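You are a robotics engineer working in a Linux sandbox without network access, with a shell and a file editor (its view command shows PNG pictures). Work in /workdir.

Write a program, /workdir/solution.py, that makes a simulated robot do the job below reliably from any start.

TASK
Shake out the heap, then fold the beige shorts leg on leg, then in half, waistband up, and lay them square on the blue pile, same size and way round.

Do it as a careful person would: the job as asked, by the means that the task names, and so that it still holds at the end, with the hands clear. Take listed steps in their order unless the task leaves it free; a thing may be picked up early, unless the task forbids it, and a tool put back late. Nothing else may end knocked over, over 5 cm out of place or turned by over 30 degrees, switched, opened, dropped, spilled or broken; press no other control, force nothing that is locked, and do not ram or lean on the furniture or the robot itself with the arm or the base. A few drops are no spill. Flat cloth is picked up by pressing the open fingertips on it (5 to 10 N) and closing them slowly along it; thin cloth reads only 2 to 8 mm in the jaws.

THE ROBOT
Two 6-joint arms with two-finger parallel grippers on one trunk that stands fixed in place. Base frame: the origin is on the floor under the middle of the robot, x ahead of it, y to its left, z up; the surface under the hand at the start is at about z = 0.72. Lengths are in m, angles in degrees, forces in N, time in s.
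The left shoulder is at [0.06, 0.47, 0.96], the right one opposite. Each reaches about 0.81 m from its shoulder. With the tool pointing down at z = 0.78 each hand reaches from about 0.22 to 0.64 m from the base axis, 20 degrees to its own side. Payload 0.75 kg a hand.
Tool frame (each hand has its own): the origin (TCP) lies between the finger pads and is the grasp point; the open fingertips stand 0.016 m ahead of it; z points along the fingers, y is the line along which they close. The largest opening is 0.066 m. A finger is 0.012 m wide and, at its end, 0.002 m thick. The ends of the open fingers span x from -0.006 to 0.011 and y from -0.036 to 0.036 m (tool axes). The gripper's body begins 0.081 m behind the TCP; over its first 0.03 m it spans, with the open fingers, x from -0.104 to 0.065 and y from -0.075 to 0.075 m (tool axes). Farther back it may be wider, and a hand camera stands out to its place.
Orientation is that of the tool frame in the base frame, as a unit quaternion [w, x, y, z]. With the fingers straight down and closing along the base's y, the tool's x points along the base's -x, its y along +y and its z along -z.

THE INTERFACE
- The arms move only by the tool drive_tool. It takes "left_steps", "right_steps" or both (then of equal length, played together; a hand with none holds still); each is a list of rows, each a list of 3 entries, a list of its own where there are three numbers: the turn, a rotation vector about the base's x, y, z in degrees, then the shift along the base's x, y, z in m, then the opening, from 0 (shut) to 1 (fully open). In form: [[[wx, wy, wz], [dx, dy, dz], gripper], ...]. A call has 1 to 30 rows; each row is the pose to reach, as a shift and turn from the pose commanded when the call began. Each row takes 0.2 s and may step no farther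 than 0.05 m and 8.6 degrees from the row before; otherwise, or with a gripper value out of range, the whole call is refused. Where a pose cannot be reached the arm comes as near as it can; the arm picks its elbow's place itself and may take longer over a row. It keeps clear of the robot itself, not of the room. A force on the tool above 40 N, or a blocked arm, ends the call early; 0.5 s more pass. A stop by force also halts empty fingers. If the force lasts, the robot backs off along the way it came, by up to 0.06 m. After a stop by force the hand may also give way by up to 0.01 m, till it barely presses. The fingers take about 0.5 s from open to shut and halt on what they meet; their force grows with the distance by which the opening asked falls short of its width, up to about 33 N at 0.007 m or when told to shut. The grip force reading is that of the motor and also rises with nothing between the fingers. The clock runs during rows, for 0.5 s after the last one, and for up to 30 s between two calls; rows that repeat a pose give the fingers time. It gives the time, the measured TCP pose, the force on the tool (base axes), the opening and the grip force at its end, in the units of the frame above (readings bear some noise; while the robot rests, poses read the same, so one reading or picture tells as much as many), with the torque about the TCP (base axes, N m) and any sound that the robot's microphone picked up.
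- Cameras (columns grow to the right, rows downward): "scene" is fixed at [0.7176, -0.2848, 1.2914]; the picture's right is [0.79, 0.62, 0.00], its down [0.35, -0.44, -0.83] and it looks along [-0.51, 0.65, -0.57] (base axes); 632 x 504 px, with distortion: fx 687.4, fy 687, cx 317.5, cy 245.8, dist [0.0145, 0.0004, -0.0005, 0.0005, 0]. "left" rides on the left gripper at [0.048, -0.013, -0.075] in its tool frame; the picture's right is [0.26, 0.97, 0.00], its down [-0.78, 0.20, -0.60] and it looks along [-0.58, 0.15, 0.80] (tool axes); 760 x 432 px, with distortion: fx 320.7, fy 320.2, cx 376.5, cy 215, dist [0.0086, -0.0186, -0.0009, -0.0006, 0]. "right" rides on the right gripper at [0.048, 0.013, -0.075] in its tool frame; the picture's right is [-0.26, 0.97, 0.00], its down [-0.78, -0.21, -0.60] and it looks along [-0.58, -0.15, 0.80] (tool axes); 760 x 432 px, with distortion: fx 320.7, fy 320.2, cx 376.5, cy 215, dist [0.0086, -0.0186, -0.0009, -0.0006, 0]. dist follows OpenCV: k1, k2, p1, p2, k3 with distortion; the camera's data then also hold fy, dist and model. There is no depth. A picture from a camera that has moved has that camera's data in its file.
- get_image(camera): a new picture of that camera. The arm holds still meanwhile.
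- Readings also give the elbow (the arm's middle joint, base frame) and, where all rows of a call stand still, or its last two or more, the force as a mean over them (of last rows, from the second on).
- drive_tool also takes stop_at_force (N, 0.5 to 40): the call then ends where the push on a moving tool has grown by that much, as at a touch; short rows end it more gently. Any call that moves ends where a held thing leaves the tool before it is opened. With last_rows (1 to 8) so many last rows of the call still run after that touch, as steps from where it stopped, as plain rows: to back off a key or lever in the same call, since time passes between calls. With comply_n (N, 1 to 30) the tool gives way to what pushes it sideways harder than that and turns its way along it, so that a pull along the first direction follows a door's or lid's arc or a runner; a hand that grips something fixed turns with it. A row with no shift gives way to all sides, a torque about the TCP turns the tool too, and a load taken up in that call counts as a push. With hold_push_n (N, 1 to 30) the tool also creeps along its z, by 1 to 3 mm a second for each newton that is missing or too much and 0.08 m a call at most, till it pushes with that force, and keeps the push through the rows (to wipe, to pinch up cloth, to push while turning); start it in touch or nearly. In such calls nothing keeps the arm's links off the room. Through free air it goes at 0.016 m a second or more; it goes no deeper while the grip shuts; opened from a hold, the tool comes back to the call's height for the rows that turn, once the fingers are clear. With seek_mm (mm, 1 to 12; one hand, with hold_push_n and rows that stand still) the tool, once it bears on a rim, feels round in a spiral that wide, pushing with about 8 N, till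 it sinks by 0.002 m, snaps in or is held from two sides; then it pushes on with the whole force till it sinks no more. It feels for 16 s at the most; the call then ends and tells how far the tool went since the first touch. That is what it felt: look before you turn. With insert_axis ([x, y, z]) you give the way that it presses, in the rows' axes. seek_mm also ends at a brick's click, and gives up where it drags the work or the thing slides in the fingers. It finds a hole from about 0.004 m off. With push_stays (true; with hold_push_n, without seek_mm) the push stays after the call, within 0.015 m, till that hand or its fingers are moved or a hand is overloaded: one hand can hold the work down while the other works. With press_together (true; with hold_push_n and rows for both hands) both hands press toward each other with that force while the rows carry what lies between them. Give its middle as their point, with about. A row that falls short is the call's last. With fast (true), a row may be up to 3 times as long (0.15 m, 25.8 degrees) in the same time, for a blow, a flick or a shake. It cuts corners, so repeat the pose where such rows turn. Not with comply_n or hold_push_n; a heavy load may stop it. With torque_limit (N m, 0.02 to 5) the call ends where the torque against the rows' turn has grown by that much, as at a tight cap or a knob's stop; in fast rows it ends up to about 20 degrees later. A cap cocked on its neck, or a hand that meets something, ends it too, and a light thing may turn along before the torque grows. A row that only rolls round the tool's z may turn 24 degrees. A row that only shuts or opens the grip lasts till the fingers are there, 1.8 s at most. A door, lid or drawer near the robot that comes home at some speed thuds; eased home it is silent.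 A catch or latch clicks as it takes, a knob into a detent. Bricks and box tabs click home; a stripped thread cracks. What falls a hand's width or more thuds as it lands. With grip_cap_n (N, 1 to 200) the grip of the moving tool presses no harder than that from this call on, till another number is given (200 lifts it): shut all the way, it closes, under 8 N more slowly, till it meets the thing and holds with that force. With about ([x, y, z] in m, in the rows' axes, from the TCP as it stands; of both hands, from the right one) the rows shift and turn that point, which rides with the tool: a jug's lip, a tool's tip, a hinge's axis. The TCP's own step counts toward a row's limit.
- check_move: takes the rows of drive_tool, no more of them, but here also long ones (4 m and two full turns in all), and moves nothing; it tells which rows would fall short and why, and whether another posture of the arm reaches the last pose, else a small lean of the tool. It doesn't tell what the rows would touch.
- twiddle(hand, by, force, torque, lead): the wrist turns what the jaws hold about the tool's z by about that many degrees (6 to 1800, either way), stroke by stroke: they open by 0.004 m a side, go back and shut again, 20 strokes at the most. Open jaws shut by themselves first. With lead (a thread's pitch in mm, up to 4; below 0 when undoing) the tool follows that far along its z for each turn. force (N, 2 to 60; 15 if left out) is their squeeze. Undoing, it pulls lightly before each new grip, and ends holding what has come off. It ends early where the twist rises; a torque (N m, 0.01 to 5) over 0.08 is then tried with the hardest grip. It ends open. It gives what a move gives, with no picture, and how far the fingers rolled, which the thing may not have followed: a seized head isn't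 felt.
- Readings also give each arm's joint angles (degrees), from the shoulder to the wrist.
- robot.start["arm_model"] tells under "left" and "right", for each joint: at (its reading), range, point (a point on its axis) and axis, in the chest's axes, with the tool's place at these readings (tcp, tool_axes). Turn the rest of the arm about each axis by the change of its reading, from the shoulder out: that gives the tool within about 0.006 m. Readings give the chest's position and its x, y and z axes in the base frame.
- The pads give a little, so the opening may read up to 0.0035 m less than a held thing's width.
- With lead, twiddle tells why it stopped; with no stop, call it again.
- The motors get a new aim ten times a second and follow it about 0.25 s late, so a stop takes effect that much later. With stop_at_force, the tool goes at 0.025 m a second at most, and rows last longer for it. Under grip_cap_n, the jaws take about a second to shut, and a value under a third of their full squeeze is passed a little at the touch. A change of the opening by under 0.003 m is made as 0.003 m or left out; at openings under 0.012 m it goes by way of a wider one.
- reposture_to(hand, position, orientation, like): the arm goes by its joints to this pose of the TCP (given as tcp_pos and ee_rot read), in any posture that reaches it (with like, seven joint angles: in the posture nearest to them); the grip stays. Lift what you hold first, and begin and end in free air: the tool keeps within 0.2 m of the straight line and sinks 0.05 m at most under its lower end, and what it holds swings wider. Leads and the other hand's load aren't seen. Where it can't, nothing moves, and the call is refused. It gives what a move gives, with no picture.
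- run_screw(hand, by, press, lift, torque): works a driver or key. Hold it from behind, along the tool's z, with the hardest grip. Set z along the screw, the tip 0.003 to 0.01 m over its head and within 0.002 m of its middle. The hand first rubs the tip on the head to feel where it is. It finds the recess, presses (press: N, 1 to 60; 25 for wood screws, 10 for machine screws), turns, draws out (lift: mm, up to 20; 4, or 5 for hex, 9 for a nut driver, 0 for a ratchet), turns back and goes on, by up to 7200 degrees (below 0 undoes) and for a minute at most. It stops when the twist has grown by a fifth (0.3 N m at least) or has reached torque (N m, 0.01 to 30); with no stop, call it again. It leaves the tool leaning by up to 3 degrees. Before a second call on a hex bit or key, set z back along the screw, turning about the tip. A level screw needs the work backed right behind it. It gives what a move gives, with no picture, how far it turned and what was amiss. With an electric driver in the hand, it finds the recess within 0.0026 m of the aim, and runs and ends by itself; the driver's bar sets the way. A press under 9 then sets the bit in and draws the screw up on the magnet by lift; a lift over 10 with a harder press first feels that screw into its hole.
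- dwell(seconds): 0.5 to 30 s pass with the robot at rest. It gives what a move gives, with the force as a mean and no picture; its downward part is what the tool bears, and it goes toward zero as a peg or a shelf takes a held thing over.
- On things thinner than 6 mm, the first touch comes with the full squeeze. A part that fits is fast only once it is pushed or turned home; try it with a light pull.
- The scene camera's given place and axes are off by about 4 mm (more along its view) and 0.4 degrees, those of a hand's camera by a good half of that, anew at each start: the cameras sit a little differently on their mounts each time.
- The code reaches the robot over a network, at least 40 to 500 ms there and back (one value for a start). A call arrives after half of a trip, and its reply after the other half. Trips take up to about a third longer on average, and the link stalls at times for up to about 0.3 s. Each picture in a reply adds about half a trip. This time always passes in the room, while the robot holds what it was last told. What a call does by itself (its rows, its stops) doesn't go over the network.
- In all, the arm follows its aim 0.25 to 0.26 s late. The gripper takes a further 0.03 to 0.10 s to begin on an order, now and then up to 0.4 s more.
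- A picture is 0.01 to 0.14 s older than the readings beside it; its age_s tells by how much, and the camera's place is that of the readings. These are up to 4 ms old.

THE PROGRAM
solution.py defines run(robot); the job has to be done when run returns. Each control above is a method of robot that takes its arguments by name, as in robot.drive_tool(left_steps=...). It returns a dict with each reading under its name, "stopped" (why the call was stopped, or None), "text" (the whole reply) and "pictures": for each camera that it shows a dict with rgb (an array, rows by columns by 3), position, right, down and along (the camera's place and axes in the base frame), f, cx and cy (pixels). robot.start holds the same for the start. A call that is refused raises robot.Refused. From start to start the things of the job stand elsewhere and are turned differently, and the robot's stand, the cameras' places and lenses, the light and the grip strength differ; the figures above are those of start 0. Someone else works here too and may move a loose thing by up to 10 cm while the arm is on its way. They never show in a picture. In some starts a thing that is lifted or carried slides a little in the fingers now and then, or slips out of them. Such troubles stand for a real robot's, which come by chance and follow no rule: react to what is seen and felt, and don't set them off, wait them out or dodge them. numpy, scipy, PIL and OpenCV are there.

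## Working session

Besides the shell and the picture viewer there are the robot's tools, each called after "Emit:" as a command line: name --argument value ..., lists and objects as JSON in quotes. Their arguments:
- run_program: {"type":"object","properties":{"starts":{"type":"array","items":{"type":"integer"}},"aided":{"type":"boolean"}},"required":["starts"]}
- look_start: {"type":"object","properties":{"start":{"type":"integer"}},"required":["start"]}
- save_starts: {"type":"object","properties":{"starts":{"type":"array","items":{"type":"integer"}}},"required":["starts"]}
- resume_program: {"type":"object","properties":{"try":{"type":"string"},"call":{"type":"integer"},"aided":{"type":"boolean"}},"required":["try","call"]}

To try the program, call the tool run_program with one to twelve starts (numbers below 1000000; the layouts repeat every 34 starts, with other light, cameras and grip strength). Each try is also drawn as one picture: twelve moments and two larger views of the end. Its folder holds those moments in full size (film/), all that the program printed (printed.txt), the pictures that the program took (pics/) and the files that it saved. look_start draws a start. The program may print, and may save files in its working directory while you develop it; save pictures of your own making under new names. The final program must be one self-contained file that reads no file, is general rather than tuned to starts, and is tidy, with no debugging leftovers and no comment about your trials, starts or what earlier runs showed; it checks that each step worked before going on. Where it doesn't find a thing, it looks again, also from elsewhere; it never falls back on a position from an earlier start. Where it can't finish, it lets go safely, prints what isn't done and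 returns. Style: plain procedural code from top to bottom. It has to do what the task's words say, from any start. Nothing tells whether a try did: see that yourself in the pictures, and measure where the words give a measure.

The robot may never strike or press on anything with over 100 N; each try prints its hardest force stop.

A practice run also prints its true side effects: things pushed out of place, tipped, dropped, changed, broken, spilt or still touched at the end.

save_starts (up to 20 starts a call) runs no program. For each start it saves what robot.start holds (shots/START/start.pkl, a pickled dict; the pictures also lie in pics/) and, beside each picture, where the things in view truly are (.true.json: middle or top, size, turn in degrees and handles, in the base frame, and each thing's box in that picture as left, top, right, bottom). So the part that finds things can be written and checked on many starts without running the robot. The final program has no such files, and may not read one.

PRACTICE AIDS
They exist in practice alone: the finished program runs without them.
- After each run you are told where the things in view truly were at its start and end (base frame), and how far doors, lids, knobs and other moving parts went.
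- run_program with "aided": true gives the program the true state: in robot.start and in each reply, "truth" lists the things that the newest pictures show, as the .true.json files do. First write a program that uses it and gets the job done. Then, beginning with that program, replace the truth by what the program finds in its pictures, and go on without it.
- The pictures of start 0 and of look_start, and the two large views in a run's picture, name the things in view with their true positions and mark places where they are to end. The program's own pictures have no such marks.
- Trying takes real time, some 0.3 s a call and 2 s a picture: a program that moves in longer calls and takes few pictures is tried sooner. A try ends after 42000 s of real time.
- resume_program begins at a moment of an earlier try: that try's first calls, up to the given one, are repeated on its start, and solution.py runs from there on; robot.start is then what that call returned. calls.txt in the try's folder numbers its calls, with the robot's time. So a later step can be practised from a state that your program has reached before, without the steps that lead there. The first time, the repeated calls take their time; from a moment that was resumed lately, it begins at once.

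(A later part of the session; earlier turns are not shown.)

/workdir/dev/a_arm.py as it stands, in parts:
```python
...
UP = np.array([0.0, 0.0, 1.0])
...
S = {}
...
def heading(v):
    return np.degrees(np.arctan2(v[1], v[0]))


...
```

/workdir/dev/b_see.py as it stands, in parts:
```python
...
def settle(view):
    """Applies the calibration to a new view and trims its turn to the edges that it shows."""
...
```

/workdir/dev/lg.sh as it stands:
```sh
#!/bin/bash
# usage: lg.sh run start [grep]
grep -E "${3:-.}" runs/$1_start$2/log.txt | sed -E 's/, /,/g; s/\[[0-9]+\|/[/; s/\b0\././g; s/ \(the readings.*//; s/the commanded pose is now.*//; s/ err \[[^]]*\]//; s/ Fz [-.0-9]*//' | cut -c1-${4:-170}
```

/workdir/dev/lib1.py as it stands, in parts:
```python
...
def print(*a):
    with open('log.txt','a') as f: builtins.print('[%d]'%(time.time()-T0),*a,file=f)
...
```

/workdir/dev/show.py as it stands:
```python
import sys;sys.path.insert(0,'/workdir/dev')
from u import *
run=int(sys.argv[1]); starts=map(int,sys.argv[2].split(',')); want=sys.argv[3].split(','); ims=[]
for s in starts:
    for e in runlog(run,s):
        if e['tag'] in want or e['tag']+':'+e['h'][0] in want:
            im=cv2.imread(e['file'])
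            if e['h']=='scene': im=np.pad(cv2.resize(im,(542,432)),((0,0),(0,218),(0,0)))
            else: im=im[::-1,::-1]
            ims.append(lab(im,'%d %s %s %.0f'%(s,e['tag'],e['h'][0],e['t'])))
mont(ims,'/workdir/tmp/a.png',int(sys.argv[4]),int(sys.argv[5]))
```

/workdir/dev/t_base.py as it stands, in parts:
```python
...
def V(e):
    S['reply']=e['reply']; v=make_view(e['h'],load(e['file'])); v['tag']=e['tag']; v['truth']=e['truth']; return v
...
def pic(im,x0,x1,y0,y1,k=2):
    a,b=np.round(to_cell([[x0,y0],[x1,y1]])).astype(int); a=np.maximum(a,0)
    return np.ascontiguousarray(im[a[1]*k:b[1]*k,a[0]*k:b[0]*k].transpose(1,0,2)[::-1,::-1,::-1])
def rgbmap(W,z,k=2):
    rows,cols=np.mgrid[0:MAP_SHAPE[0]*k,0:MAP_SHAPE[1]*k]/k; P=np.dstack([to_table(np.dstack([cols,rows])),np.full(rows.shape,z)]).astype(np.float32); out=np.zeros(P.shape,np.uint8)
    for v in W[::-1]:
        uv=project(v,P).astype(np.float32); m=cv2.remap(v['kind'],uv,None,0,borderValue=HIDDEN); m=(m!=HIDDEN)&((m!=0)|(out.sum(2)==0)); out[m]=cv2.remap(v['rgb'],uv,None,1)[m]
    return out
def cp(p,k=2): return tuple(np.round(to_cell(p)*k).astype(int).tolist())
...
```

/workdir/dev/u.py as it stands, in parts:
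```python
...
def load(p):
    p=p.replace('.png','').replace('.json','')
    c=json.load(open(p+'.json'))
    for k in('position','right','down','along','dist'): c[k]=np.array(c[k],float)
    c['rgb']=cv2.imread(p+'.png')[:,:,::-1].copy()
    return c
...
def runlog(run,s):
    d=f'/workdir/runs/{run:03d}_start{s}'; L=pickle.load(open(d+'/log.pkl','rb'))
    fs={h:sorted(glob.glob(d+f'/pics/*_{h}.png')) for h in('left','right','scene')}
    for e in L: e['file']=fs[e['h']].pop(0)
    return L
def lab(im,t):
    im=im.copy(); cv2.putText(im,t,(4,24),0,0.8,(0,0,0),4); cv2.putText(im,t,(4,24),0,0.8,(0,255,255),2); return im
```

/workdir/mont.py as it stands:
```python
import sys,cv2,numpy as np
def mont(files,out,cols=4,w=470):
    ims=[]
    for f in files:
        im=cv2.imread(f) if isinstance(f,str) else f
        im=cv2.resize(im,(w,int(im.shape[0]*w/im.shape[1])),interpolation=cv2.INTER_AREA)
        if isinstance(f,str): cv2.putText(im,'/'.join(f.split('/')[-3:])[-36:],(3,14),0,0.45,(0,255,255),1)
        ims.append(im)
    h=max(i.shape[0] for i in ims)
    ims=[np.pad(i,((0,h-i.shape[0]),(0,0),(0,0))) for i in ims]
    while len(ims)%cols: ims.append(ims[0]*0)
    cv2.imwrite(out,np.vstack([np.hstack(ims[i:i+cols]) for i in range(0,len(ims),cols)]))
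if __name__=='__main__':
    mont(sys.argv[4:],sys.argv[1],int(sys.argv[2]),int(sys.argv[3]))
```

```bash
cd /workdir; cat dev/u.py; python3 dev/show.py 12 0,12,14,10,5 hang,fan 5 2000
```

```text
import json,cv2,numpy as np,glob,sys
sys.path.insert(0,'/workdir')
from mont import mont
def load(p):
    p=p.replace('.png','').replace('.json','')
    c=json.load(open(p+'.json'))
    for k in('position','right','down','along','dist'): c[k]=np.array(c[k],float)
    c['rgb']=cv2.imread(p+'.png')[:,:,::-1].copy()
    return c
def proj(c,P):
    P=np.asarray(P,float);d=P-c['position']
    z=np.maximum(d@c['along'],1e-4);x=d@c['right']/z;y=d@c['down']/z
    k1,k2,p1,p2,k3=c['dist'];r=np.minimum(x*x+y*y,2.5);g=1+k1*r+k2*r*r+k3*r**3
    return np.stack([c['cx']+c['f']*(x*g+2*p1*x*y+p2*(r+2*x*x)),c['cy']+c['fy']*(y*g+p1*(r+2*y*y)+2*p2*x*y)],-1)
def unproj(c,uv,z):
    K=np.array([[c['f'],0,c['cx']],[0,c['fy'],c['cy']],[0,0,1]])
    n=cv2.undistortPoints(np.array(uv,float).reshape(-1,1,2),K,c['dist']).reshape(-1,2)
    d=n[:,:1]*c['right']+n[:,1:]*c['down']+c['along']
    return c['position']+d*((z-c['position'][2])/d[:,2])[:,None]
def ortho(c,z=0.72,x0=0.1,x1=1.0,y0=-0.6,y1=1.1,s=0.002,grid=True):
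    X,Y=np.meshgrid(np.arange(x1,x0,-s),np.arange(y1,y0,-s),indexing='ij')
    uv=proj(c,np.stack([X,Y,X*0+z],-1)).astype(np.float32)
    im=cv2.remap(c['rgb'][:,:,::-1],uv[...,0],uv[...,1],cv2.INTER_LINEAR)
    if grid:
        for x in np.arange(np.ceil(x0*10),x1*10):
            for y in np.arange(np.ceil(y0*10),y1*10):
                cv2.drawMarker(im,(int(round((y1-y/10)/s)),int(round((x1-x/10)/s))),(0,0,255),0,5)
            cv2.putText(im,'%.1f'%(x/10),(0,int((x1-x/10)/s)),0,0.4,(0,255,255))
        for y in np.arange(np.ceil(y0*10),y1*10): cv2.putText(im,'%.1f'%(y/10),(int((y1-y/10)/s)-8,im.shape[0]-4),0,0.4,(0,255,255))
    return im
import pickle
def runlog(run,s):
    d=f'/workdir/runs/{run:03d}_start{s}'; L=pickle.load(open(d+'/log.pkl','rb'))
    fs={h:sorted(glob.glob(d+f'/pics/*_{h}.png')) for h in('left','right','scene')}
    for e in L: e['file']=fs[e['h']].pop(0)
    return L
def lab(im,t):
    im=im.copy(); cv2.putText(im,t,(4,24),0,0.8,(0,0,0),4); cv2.putText(im,t,(4,24),0,0.8,(0,255,255),2); return im
```

View /workdir/tmp/a.png

```bash
cd /workdir; python3 dev/show.py 12 0,12,14,10 hang,fan 5 400
```

```text
(no output)
```

View /workdir/tmp/a.png

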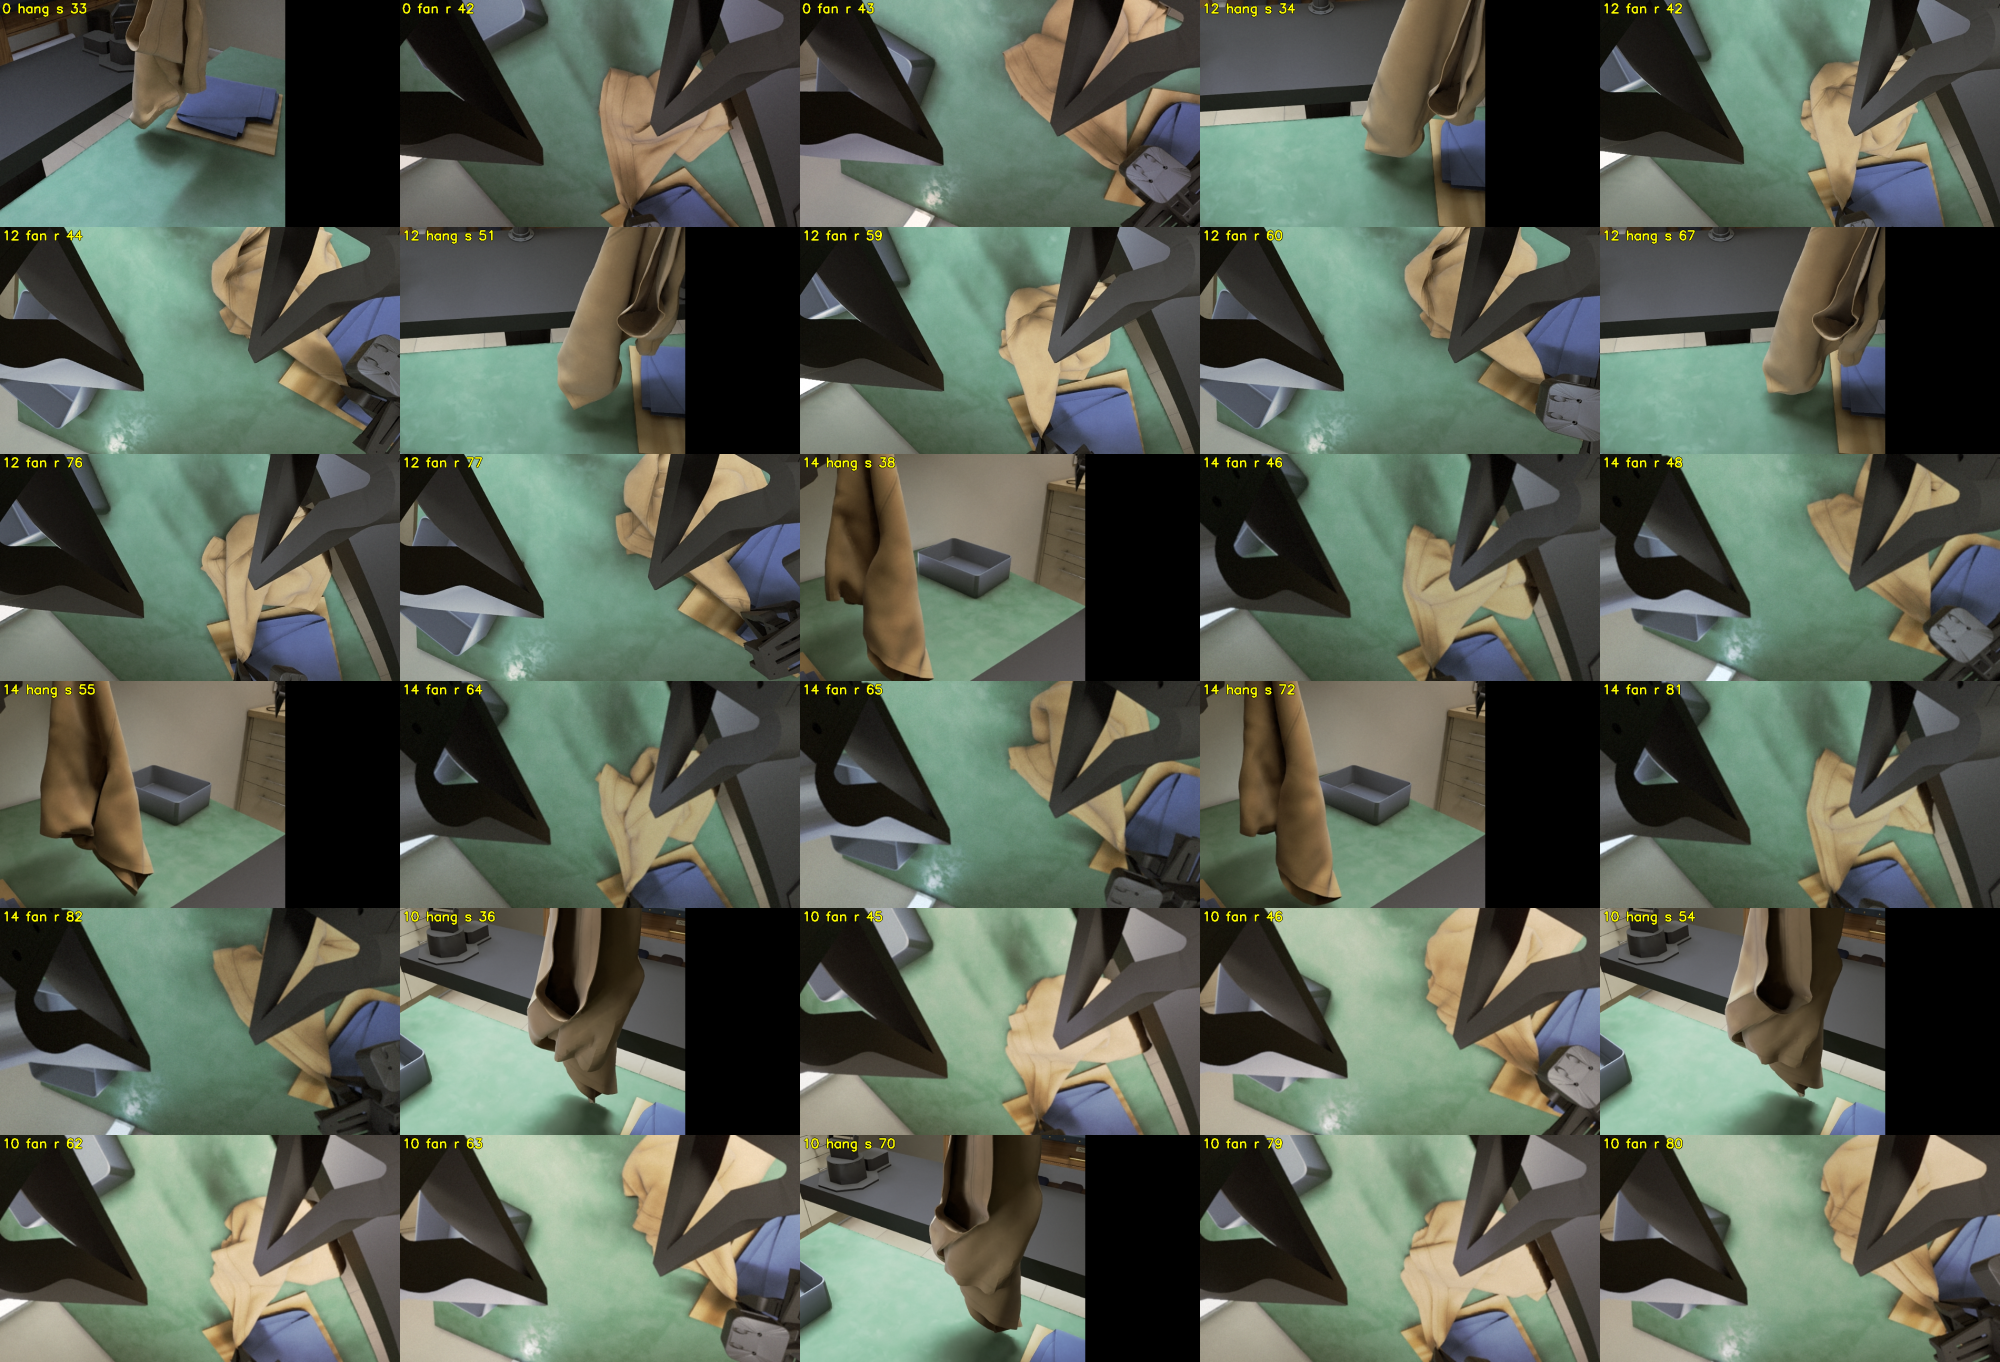

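```bash
cd /workdir; cat > dev/t_x.py <<'E'
from t_base import *
for s in [0,1,6,8,12,14,10,21,3,5,17,27]:
    L=runlog(12,s); last=None
    for e in L:
        t=e['truth'].get('beige shorts')
        if e['tag'] in('hang','fan') and t and e['tag']!=last:
            p=np.array(e['reply']['left_tcp_pos']); q=e['reply']['left_ee_rot']; R=Rot.from_quat(np.roll(q,-1)); C=np.array(t['own_corners'])-p
            print(s,e['tag'],'%.0f'%e['t'],'hand',p,'lean %.0f'%np.degrees(np.arccos(-R.apply(UP)[2])),'tw %.0f'%e['reply']['left_joint angles'][6],' | '.join('%s r%.2f a%4.0f z%.2f'%(n,np.hypot(*c[:2]),heading(c),c[2]) for n,c in zip(('H1','H2','W2'),C)))
        last=e['tag']
E
cd dev; python3 t_x.py
```

```text
0 hang 33 hand [0.38 0.23 1.42] lean 66 tw -111 H1 r0.09 a  -8 z-0.45 | H2 r0.11 a 167 z-0.65 | W2 r0.13 a -92 z-0.33
0 fan 42 hand [0.46 0.34 0.83] lean 16 tw -88 H1 r0.26 a-108 z-0.11 | H2 r0.18 a-173 z-0.11 | W2 r0.31 a-109 z-0.06
1 hang 36 hand [0.38 0.25 1.41] lean 62 tw -118 H1 r0.10 a -33 z-0.44 | H2 r0.07 a-138 z-0.64 | W2 r0.11 a-119 z-0.32
1 fan 44 hand [0.45 0.36 0.83] lean 12 tw -97 H1 r0.25 a-116 z-0.11 | H2 r0.26 a 165 z-0.10 | W2 r0.32 a-103 z-0.07
6 hang 48 hand [0.38 0.29 1.42] lean 60 tw -121 H1 r0.09 a  35 z-0.46 | H2 r0.10 a -96 z-0.65 | W2 r0.12 a -54 z-0.32
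6 fan 56 hand [0.45 0.39 0.83] lean 13 tw -100 H1 r0.17 a-114 z-0.11 | H2 r0.18 a-175 z-0.11 | W2 r0.31 a-100 z-0.09
8 hang 33 hand [0.38 0.18 1.41] lean 68 tw -106 H1 r0.07 a  62 z-0.45 | H2 r0.09 a-115 z-0.65 | W2 r0.11 a -39 z-0.33
8 fan 41 hand [0.46 0.28 0.83] lean 15 tw -83 H1 r0.13 a-126 z-0.10 | H2 r0.15 a-157 z-0.11 | W2 r0.27 a-106 z-0.10
8 hang 49 hand [0.38 0.19 1.41] lean 68 tw -77 H1 r0.07 a  34 z-0.44 | H2 r0.10 a -72 z-0.64 | W2 r0.12 a -33 z-0.32
8 fan 58 hand [0.45 0.28 0.83] lean 14 tw -53 H1 r0.17 a-119 z-0.10 | H2 r0.16 a-142 z-0.10 | W2 r0.29 a-106 z-0.10
12 hang 34 hand [0.38 0.18 1.42] lean 70 tw -108 H1 r0.08 a  52 z-0.45 | H2 r0.09 a-112 z-0.65 | W2 r0.11 a -26 z-0.33
12 fan 42 hand [0.46 0.28 0.83] lean 17 tw -83 H1 r0.15 a-128 z-0.10 | H2 r0.15 a-170 z-0.10 | W2 r0.24 a-101 z-0.10
12 hang 51 hand [0.38 0.18 1.42] lean 70 tw -77 H1 r0.06 a  24 z-0.45 | H2 r0.10 a -62 z-0.64 | W2 r0.11 a -35 z-0.32
12 fan 59 hand [0.45 0.28 0.83] lean 16 tw -53 H1 r0.13 a-132 z-0.09 | H2 r0.14 a-159 z-0.11 | W2 r0.24 a -99 z-0.11
12 hang 67 hand [0.37 0.18 1.42] lean 70 tw -137 H1 r0.08 a  18 z-0.46 | H2 r0.09 a -85 z-0.65 | W2 r0.11 a -39 z-0.33
12 fan 76 hand [0.45 0.28 0.83] lean 17 tw -114 H1 r0.17 a-119 z-0.11 | H2 r0.20 a 180 z-0.10 | W2 r0.27 a-109 z-0.11
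14 hang 38 hand [0.38 0.24 1.42] lean 64 tw -114 H1 r0.10 a  16 z-0.46 | H2 r0.11 a-161 z-0.66 | W2 r0.14 a -56 z-0.33
14 fan 46 hand [0.45 0.35 0.83] lean 14 tw -94 H1 r0.20 a-102 z-0.11 | H2 r0.25 a 179 z-0.11 | W2 r0.32 a-108 z-0.08
14 hang 55 hand [0.37 0.23 1.41] lean 64 tw -84 H1 r0.08 a  13 z-0.46 | H2 r0.12 a-118 z-0.65 | W2 r0.13 a -55 z-0.33
14 fan 64 hand [0.46 0.35 0.83] lean 14 tw -65 H1 r0.17 a-124 z-0.11 | H2 r0.19 a-167 z-0.11 | W2 r0.31 a-106 z-0.11
14 hang 72 hand [0.37 0.23 1.42] lean 64 tw -143 H1 r0.08 a   3 z-0.46 | H2 r0.11 a-141 z-0.65 | W2 r0.14 a -56 z-0.33
14 fan 81 hand [0.45 0.35 0.83] lean 13 tw -123 H1 r0.22 a-112 z-0.11 | H2 r0.26 a 179 z-0.17 | W2 r0.32 a-113 z-0.08
10 hang 36 hand [0.38 0.19 1.43] lean 69 tw -110 H1 r0.08 a  45 z-0.47 | H2 r0.06 a 139 z-0.66 | W2 r0.14 a  -6 z-0.32
10 fan 45 hand [0.46 0.3  0.83] lean 16 tw -89 H1 r0.18 a-109 z-0.11 | H2 r0.27 a-179 z-0.17 | W2 r0.23 a-103 z-0.11
10 hang 54 hand [0.37 0.19 1.42] lean 70 tw -80 H1 r0.06 a  57 z-0.47 | H2 r0.08 a 146 z-0.66 | W2 r0.12 a  -1 z-0.33
10 fan 62 hand [0.46 0.3  0.83] lean 16 tw -58 H1 r0.16 a-117 z-0.11 | H2 r0.27 a-180 z-0.18 | W2 r0.20 a-111 z-0.11
10 hang 70 hand [0.37 0.19 1.43] lean 69 tw -138 H1 r0.08 a  54 z-0.47 | H2 r0.07 a 111 z-0.66 | W2 r0.12 a -15 z-0.33
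10 fan 79 hand [0.46 0.3  0.83] lean 16 tw -118 H1 r0.17 a-105 z-0.11 | H2 r0.28 a 171 z-0.11 | W2 r0.23 a-106 z-0.11
21 hang 43 hand [0.37 0.27 1.42] lean 64 tw -118 H1 r0.09 a  38 z-0.46 | H2 r0.11 a-107 z-0.66 | W2 r0.14 a -31 z-0.33
21 fan 51 hand [0.45 0.39 0.84] lean 16 tw -96 H1 r0.17 a-104 z-0.12 | H2 r0.16 a-169 z-0.12 | W2 r0.33 a-111 z-0.09
21 hang 64 hand [0.37 0.28 1.43] lean 64 tw -89 H1 r0.07 a  42 z-0.46 | H2 r0.08 a -91 z-0.66 | W2 r0.13 a -20 z-0.33
21 fan 72 hand [0.46 0.38 0.84] lean 16 tw -65 H1 r0.15 a-113 z-0.12 | H2 r0.16 a-151 z-0.11 | W2 r0.31 a-108 z-0.10
3 hang 34 hand [0.38 0.15 1.41] lean 70 tw -106 H1 r0.06 a  52 z-0.44 | H2 r0.10 a-139 z-0.64 | W2 r0.11 a -59 z-0.32
3 fan 42 hand [0.45 0.26 0.82] lean 13 tw -81 H1 r0.21 a-110 z-0.10 | H2 r0.14 a-152 z-0.10 | W2 r0.32 a-110 z-0.08
3 hang 51 hand [0.38 0.15 1.41] lean 69 tw -75 H1 r0.06 a  18 z-0.43 | H2 r0.10 a -71 z-0.63 | W2 r0.10 a -50 z-0.32
3 fan 59 hand [0.45 0.26 0.82] lean 13 tw -51 H1 r0.18 a-115 z-0.10 | H2 r0.18 a-158 z-0.10 | W2 r0.31 a-107 z-0.07
3 hang 68 hand [0.38 0.15 1.41] lean 70 tw -136 H1 r0.07 a -15 z-0.44 | H2 r0.07 a -87 z-0.65 | W2 r0.11 a -78 z-0.32
3 fan 76 hand [0.45 0.26 0.82] lean 14 tw -112 H1 r0.22 a-114 z-0.10 | H2 r0.14 a-172 z-0.10 | W2 r0.32 a-115 z-0.07
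5 hang 34 hand [0.38 0.15 1.41] lean 71 tw -109 H1 r0.07 a  88 z-0.45 | H2 r0.11 a -77 z-0.64 | W2 r0.11 a -34 z-0.33
5 fan 42 hand [0.46 0.26 0.83] lean 14 tw -85 H1 r0.17 a-141 z-0.09 | H2 r0.20 a-176 z-0.10 | W2 r0.19 a -95 z-0.10
5 hang 51 hand [0.39 0.15 1.41] lean 70 tw -79 H1 r0.05 a  66 z-0.44 | H2 r0.12 a -55 z-0.64 | W2 r0.11 a -20 z-0.33
5 fan 60 hand [0.46 0.26 0.82] lean 14 tw -56 H1 r0.18 a-137 z-0.09 | H2 r0.16 a-138 z-0.10 | W2 r0.16 a-102 z-0.10
5 hang 68 hand [0.38 0.15 1.41] lean 71 tw -139 H1 r0.07 a  47 z-0.46 | H2 r0.10 a -75 z-0.64 | W2 r0.12 a -24 z-0.33
5 fan 76 hand [0.46 0.26 0.82] lean 15 tw -115 H1 r0.14 a-134 z-0.10 | H2 r0.20 a 180 z-0.09 | W2 r0.26 a-106 z-0.10
17 hang 38 hand [0.38 0.15 1.42] lean 70 tw -108 H1 r0.07 a  99 z-0.47 | H2 r0.09 a -14 z-0.65 | W2 r0.13 a   4 z-0.32
17 fan 47 hand [0.46 0.26 0.83] lean 15 tw -86 H1 r0.19 a-157 z-0.10 | H2 r0.12 a-179 z-0.06 | W2 r0.16 a -93 z-0.09
17 hang 56 hand [0.38 0.14 1.42] lean 71 tw -78 H1 r0.07 a 119 z-0.46 | H2 r0.08 a -26 z-0.66 | W2 r0.10 a  12 z-0.34
17 fan 64 hand [0.46 0.26 0.83] lean 16 tw -57 H1 r0.18 a-150 z-0.10 | H2 r0.11 a-170 z-0.07 | W2 r0.18 a -98 z-0.10
17 hang 74 hand [0.38 0.15 1.42] lean 70 tw -137 H1 r0.06 a  69 z-0.47 | H2 r0.08 a -31 z-0.65 | W2 r0.12 a  -5 z-0.33
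17 fan 82 hand [0.46 0.26 0.83] lean 14 tw -116 H1 r0.16 a-145 z-0.09 | H2 r0.14 a-167 z-0.10 | W2 r0.23 a-101 z-0.10
27 hang 35 hand [0.38 0.17 1.42] lean 71 tw -110 H1 r0.04 a 104 z-0.46 | H2 r0.09 a-152 z-0.66 | W2 r0.12 a  15 z-0.32
27 fan 44 hand [0.46 0.28 0.83] lean 15 tw -86 H1 r0.15 a-117 z-0.11 | H2 r0.24 a 168 z-0.11 | W2 r0.25 a-103 z-0.11
27 hang 52 hand [0.38 0.18 1.41] lean 71 tw -81 H1 r0.05 a  50 z-0.45 | H2 r0.09 a 161 z-0.65 | W2 r0.13 a   9 z-0.32
27 fan 60 hand [0.45 0.28 0.84] lean 15 tw -58 H1 r0.18 a-119 z-0.11 | H2 r0.22 a 178 z-0.11 | W2 r0.21 a-108 z-0.11
27 hang 68 hand [0.37 0.18 1.41] lean 71 tw -140 H1 r0.08 a  77 z-0.45 | H2 r0.08 a 136 z-0.66 | W2 r0.12 a  15 z-0.32
27 fan 76 hand [0.45 0.28 0.83] lean 15 tw -116 H1 r0.15 a-136 z-0.10 | H2 r0.20 a 175 z-0.11 | W2 r0.23 a-109 z-0.11
```

```bash
cd /workdir; cat > dev/t_top.py <<'E'
from t_base import *
run=int(sys.argv[1]); want=sys.argv[3].split(','); box=list(map(float,sys.argv[4].split(','))); ims=[]
for s in map(int,sys.argv[2].split(',')):
    L=runlog(run,s); S['fit']=pickle.load(open(f'/workdir/runs/{run:03d}_start{s}/state.pkl','rb'))['fit']; groups=[]; last=None
    for e in L:
        if e['tag'] in want and e['h']!='scene':
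            if e['tag']!=last: groups.append([])
            groups[-1].append(e)
        last=e['tag']
    for g in groups:
        W=[settle(V(e)) for e in g]; z=0.77 if g[0]['tag'] in('end','pile','check') else 0.726; im=rgbmap(W,z); t=g[-1]['truth'].get('beige shorts'); c=np.array(t['centre'][:2])
        if z>.75: c=np.array(g[-1]['truth']['pile board']['centre'][:2])
        for i,p in enumerate(t['own_corners']): cv2.circle(im,cp(p),4,[(255,255,0),(0,255,255),(255,0,0),(255,0,255)][i],1)
        ims.append(lab(cv2.resize(pic(np.pad(im,((0,200),(0,200),(0,0))),max(c[0]-box[0],.08),max(c[0]-box[0],.08)+2*box[0],c[1]-box[1],c[1]+box[1]),(int(box[1]*2000),int(box[0]*2000))),'%d %s %.0f'%(s,g[0]['tag'],g[0]['t'])))
mont(ims,'/workdir/tmp/a.png',int(sys.argv[5]),int(sys.argv[6]))
E
cd dev; python3 t_top.py 12 0,1,6,8,12,14,10,21,3,5,17,27 fan .25,.25 6 330
```

```text
(no output)
```

View /workdir/tmp/a.png

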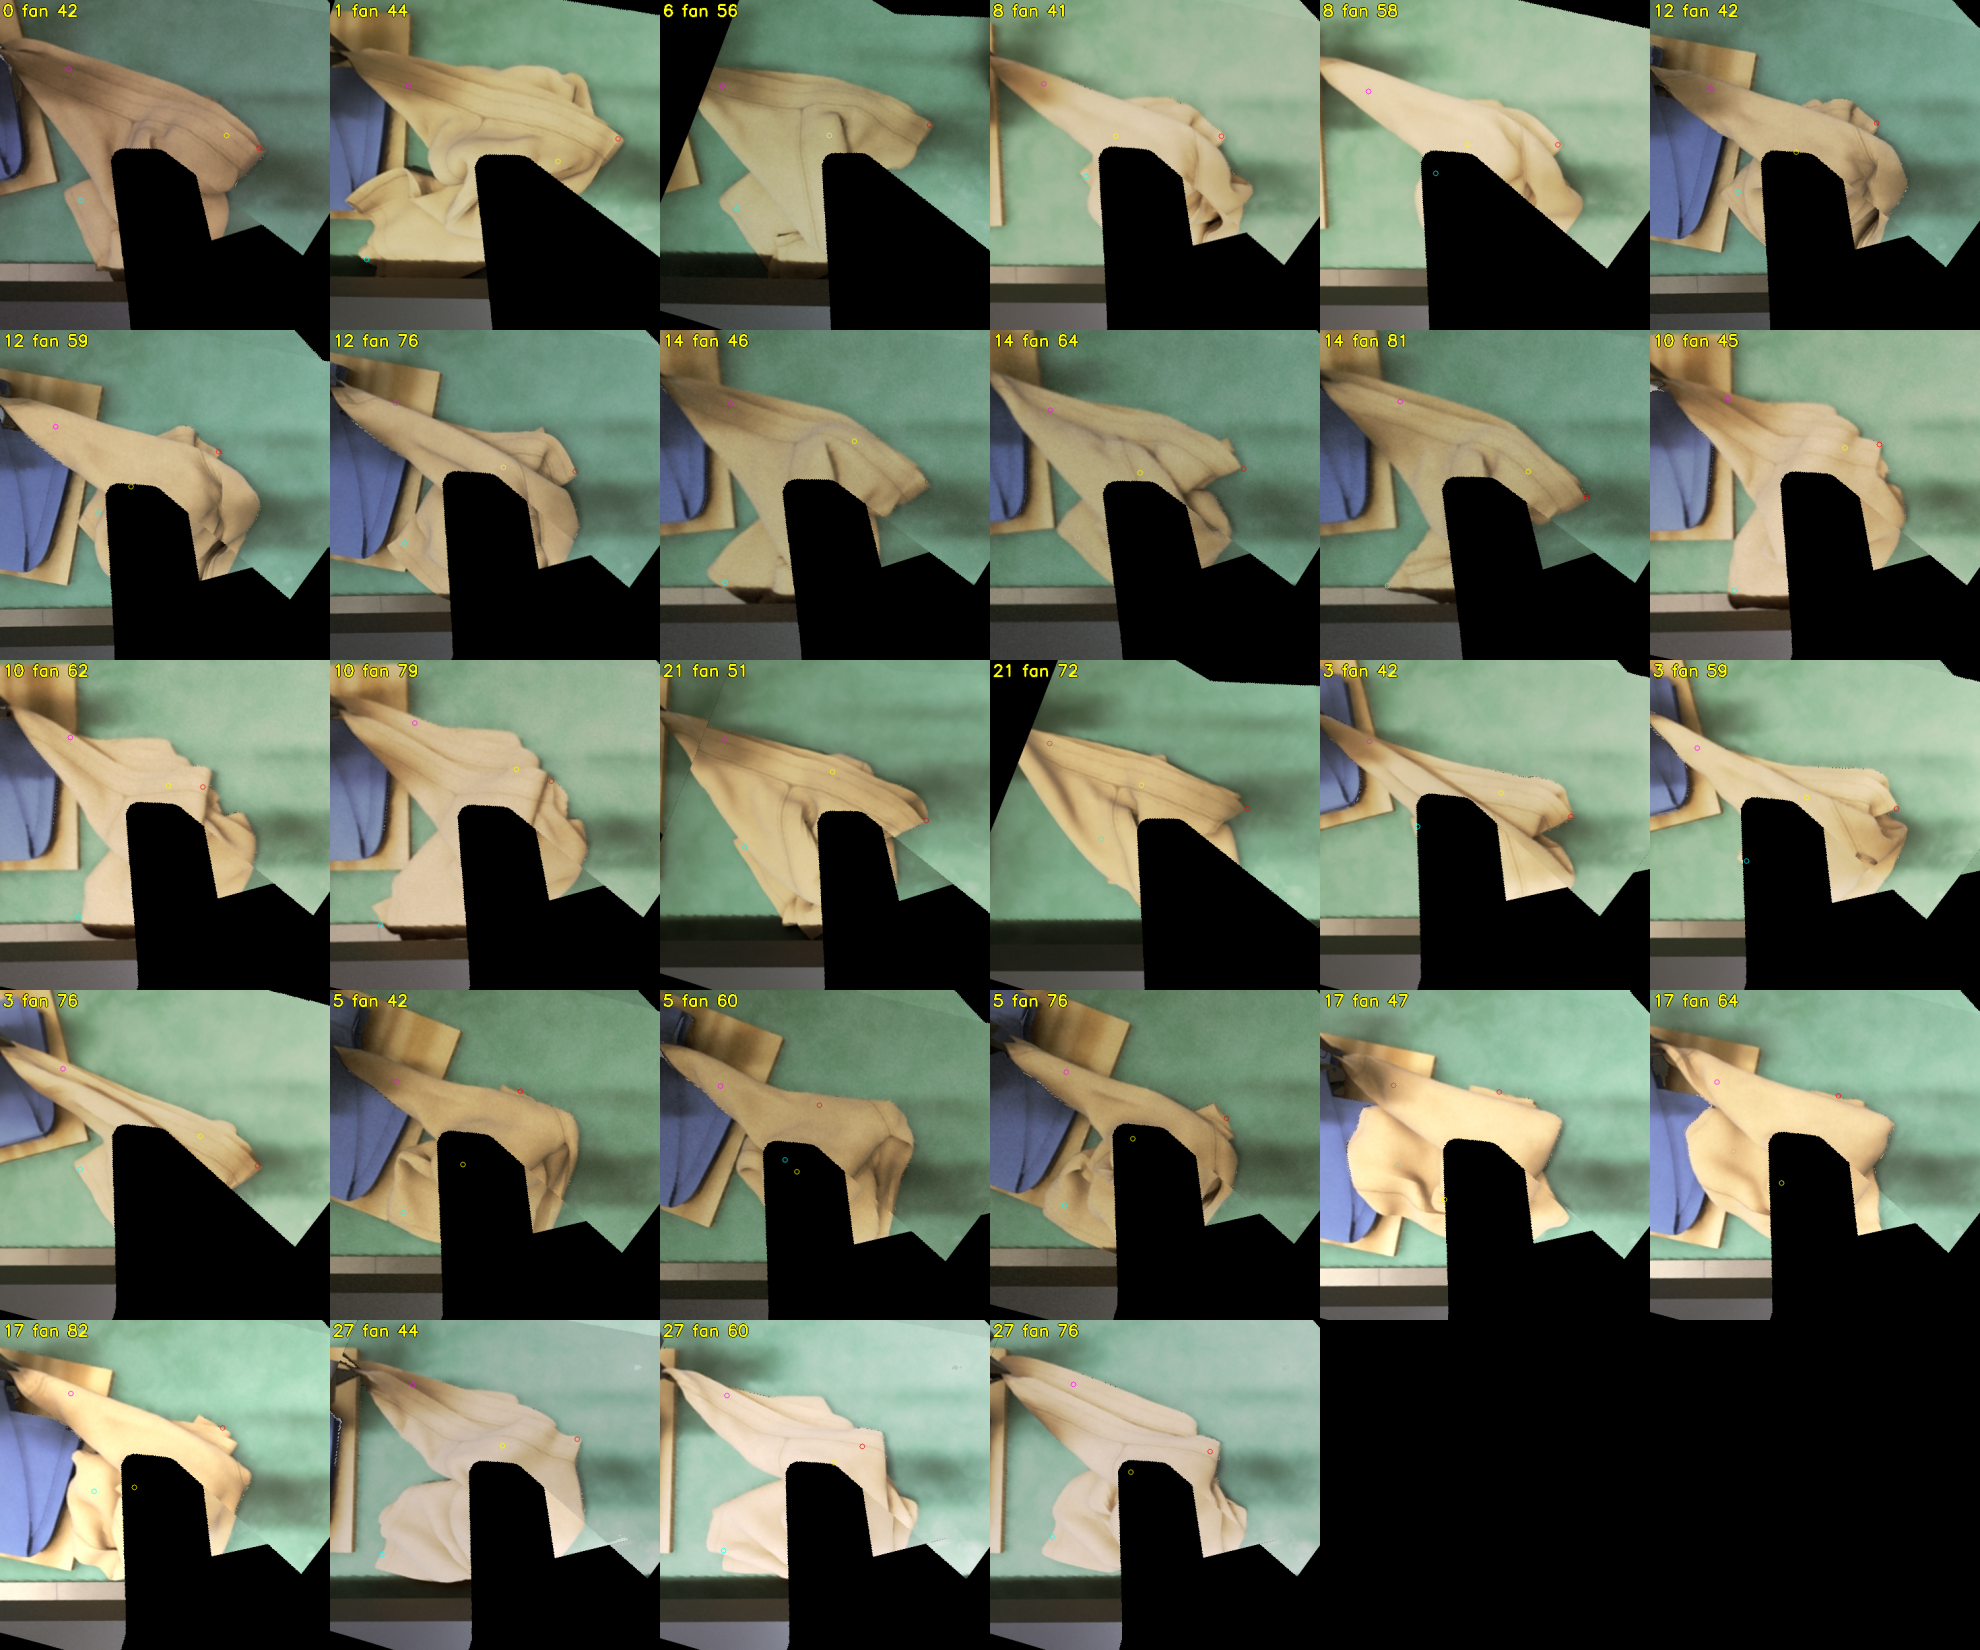

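```bash
cd /workdir/dev; python3 t_top.py 12 0,1 flat,leg,folded,pile,end .3,.33 5 400; cd ..; for s in 0 1; do dev/lg.sh 012 $s "TRUTH (flat|leg|half|z|folded|end)|pile|folded" 330; done
```

```text
[68.0]   TRUTH flat [[.754,.38,.733],[.736,-.032,.73],[.288,-.026,.722],[.311,.31,.744]] neck [.296,.12,.726] top .767 open .77  
[88.2]   TRUTH leg [[.464,.364,.733],[.736,-.031,.73],[.296,-.036,.721],[.292,-.022,.737]] neck [.288,.113,.724] top .763 open .56  
[104.9]   TRUTH half [[.493,.014,.887],[.404,.063,.811],[.379,.056,1.273],[.393,.042,1.307]] neck [.402,.166,1.295] top 1.325 open .09  
[108.6]   TRUTH z [[.493,-.041,.734],[.455,.019,.721],[.205,.023,.968],[.232,.017,1.01]] neck [.231,.145,.986] top 1.025 open .28  
[111.7] folded left [.466,.185,.753] r [.6,.0,-.3] w 4.5 g 14.4
[111.7] folded right [.467,.05,.755] r [-.2,-1.2,-.4] w 5.6 g 13.9
[117.2] pile [.412,.542,.278,.309,14.574] {'name': 'folded blue shorts','centre': [.417,.541,.752],'size': [.317,.278,.016],'yaw': -74.0,'tilt': 0,'foot_top_z': [.744,.76]}
[120.3] folded [.406,.066,.276,.286,-3.857]
[120.3]   TRUTH folded [[.496,-.046,.733],[.456,.018,.721],[.462,.045,.781],[.537,.047,.73]] neck [.493,.175,.748] top .782 open .27  [[.286,-.041,.735],[.496,-.076,.733],[.505,.193,.74],[.297,.2,.735]]
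[141.9]   TRUTH end [[.472,.274,.729],[.468,.331,.721],[.527,.625,.779],[.494,.534,.762]] neck [.424,.628,.775] top .812 open .29  [[.345,.641,.791],[.442,.247,.721],[.561,.413,.743],[.444,.694,.766]]
[69.5]   TRUTH flat [[.73,.426,.722],[.67,-.007,.721],[.313,-.006,.733],[.3,.334,.744]] neck [.302,.149,.726] top .769 open .78  
[89.3]   TRUTH leg [[.506,.378,.733],[.669,-.007,.721],[.31,-.018,.733],[.301,-.013,.743]] neck [.29,.137,.725] top .769 open .56  
[106.5]   TRUTH half [[.492,.042,.881],[.396,.104,.816],[.404,.061,1.274],[.394,.059,1.288]] neck [.404,.184,1.314] top 1.334 open .09  
[110.1]   TRUTH z [[.478,-.027,.737],[.455,.069,.721],[.231,.025,.982],[.229,.031,.998]] neck [.23,.164,1.0] top 1.022 open .3  
[113.2] folded left [.468,.198,.753] r [.3,.0,.4] w 6.4 g 12.3
[113.2] folded right [.469,.064,.753] r [.1,-.7,-.2] w 5.8 g 13.5
[118.7] pile [.409,.532,.278,.309,-1.591] {'name': 'folded blue shorts','centre': [.401,.532,.752],'size': [.317,.278,.016],'yaw': -90.0,'tilt': 0,'foot_top_z': [.744,.76]}
[122.0] folded [.4,.1,.287,.328,7.97]
[122.0]   TRUTH folded [[.483,-.028,.736],[.453,.069,.721],[.485,.044,.751],[.527,.059,.739]] neck [.499,.199,.741] top .765 open .3  [[.277,.244,.733],[.316,-.054,.73],[.483,-.031,.723],[.427,.275,.725]]
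[143.7]   TRUTH end [[.541,.434,.74],[.505,.464,.761],[.547,.52,.794],[.564,.531,.753]] neck [.439,.574,.763] top .814 open .24  [[.312,.65,.774],[.388,.369,.776],[.545,.428,.752],[.429,.668,.775]]
```

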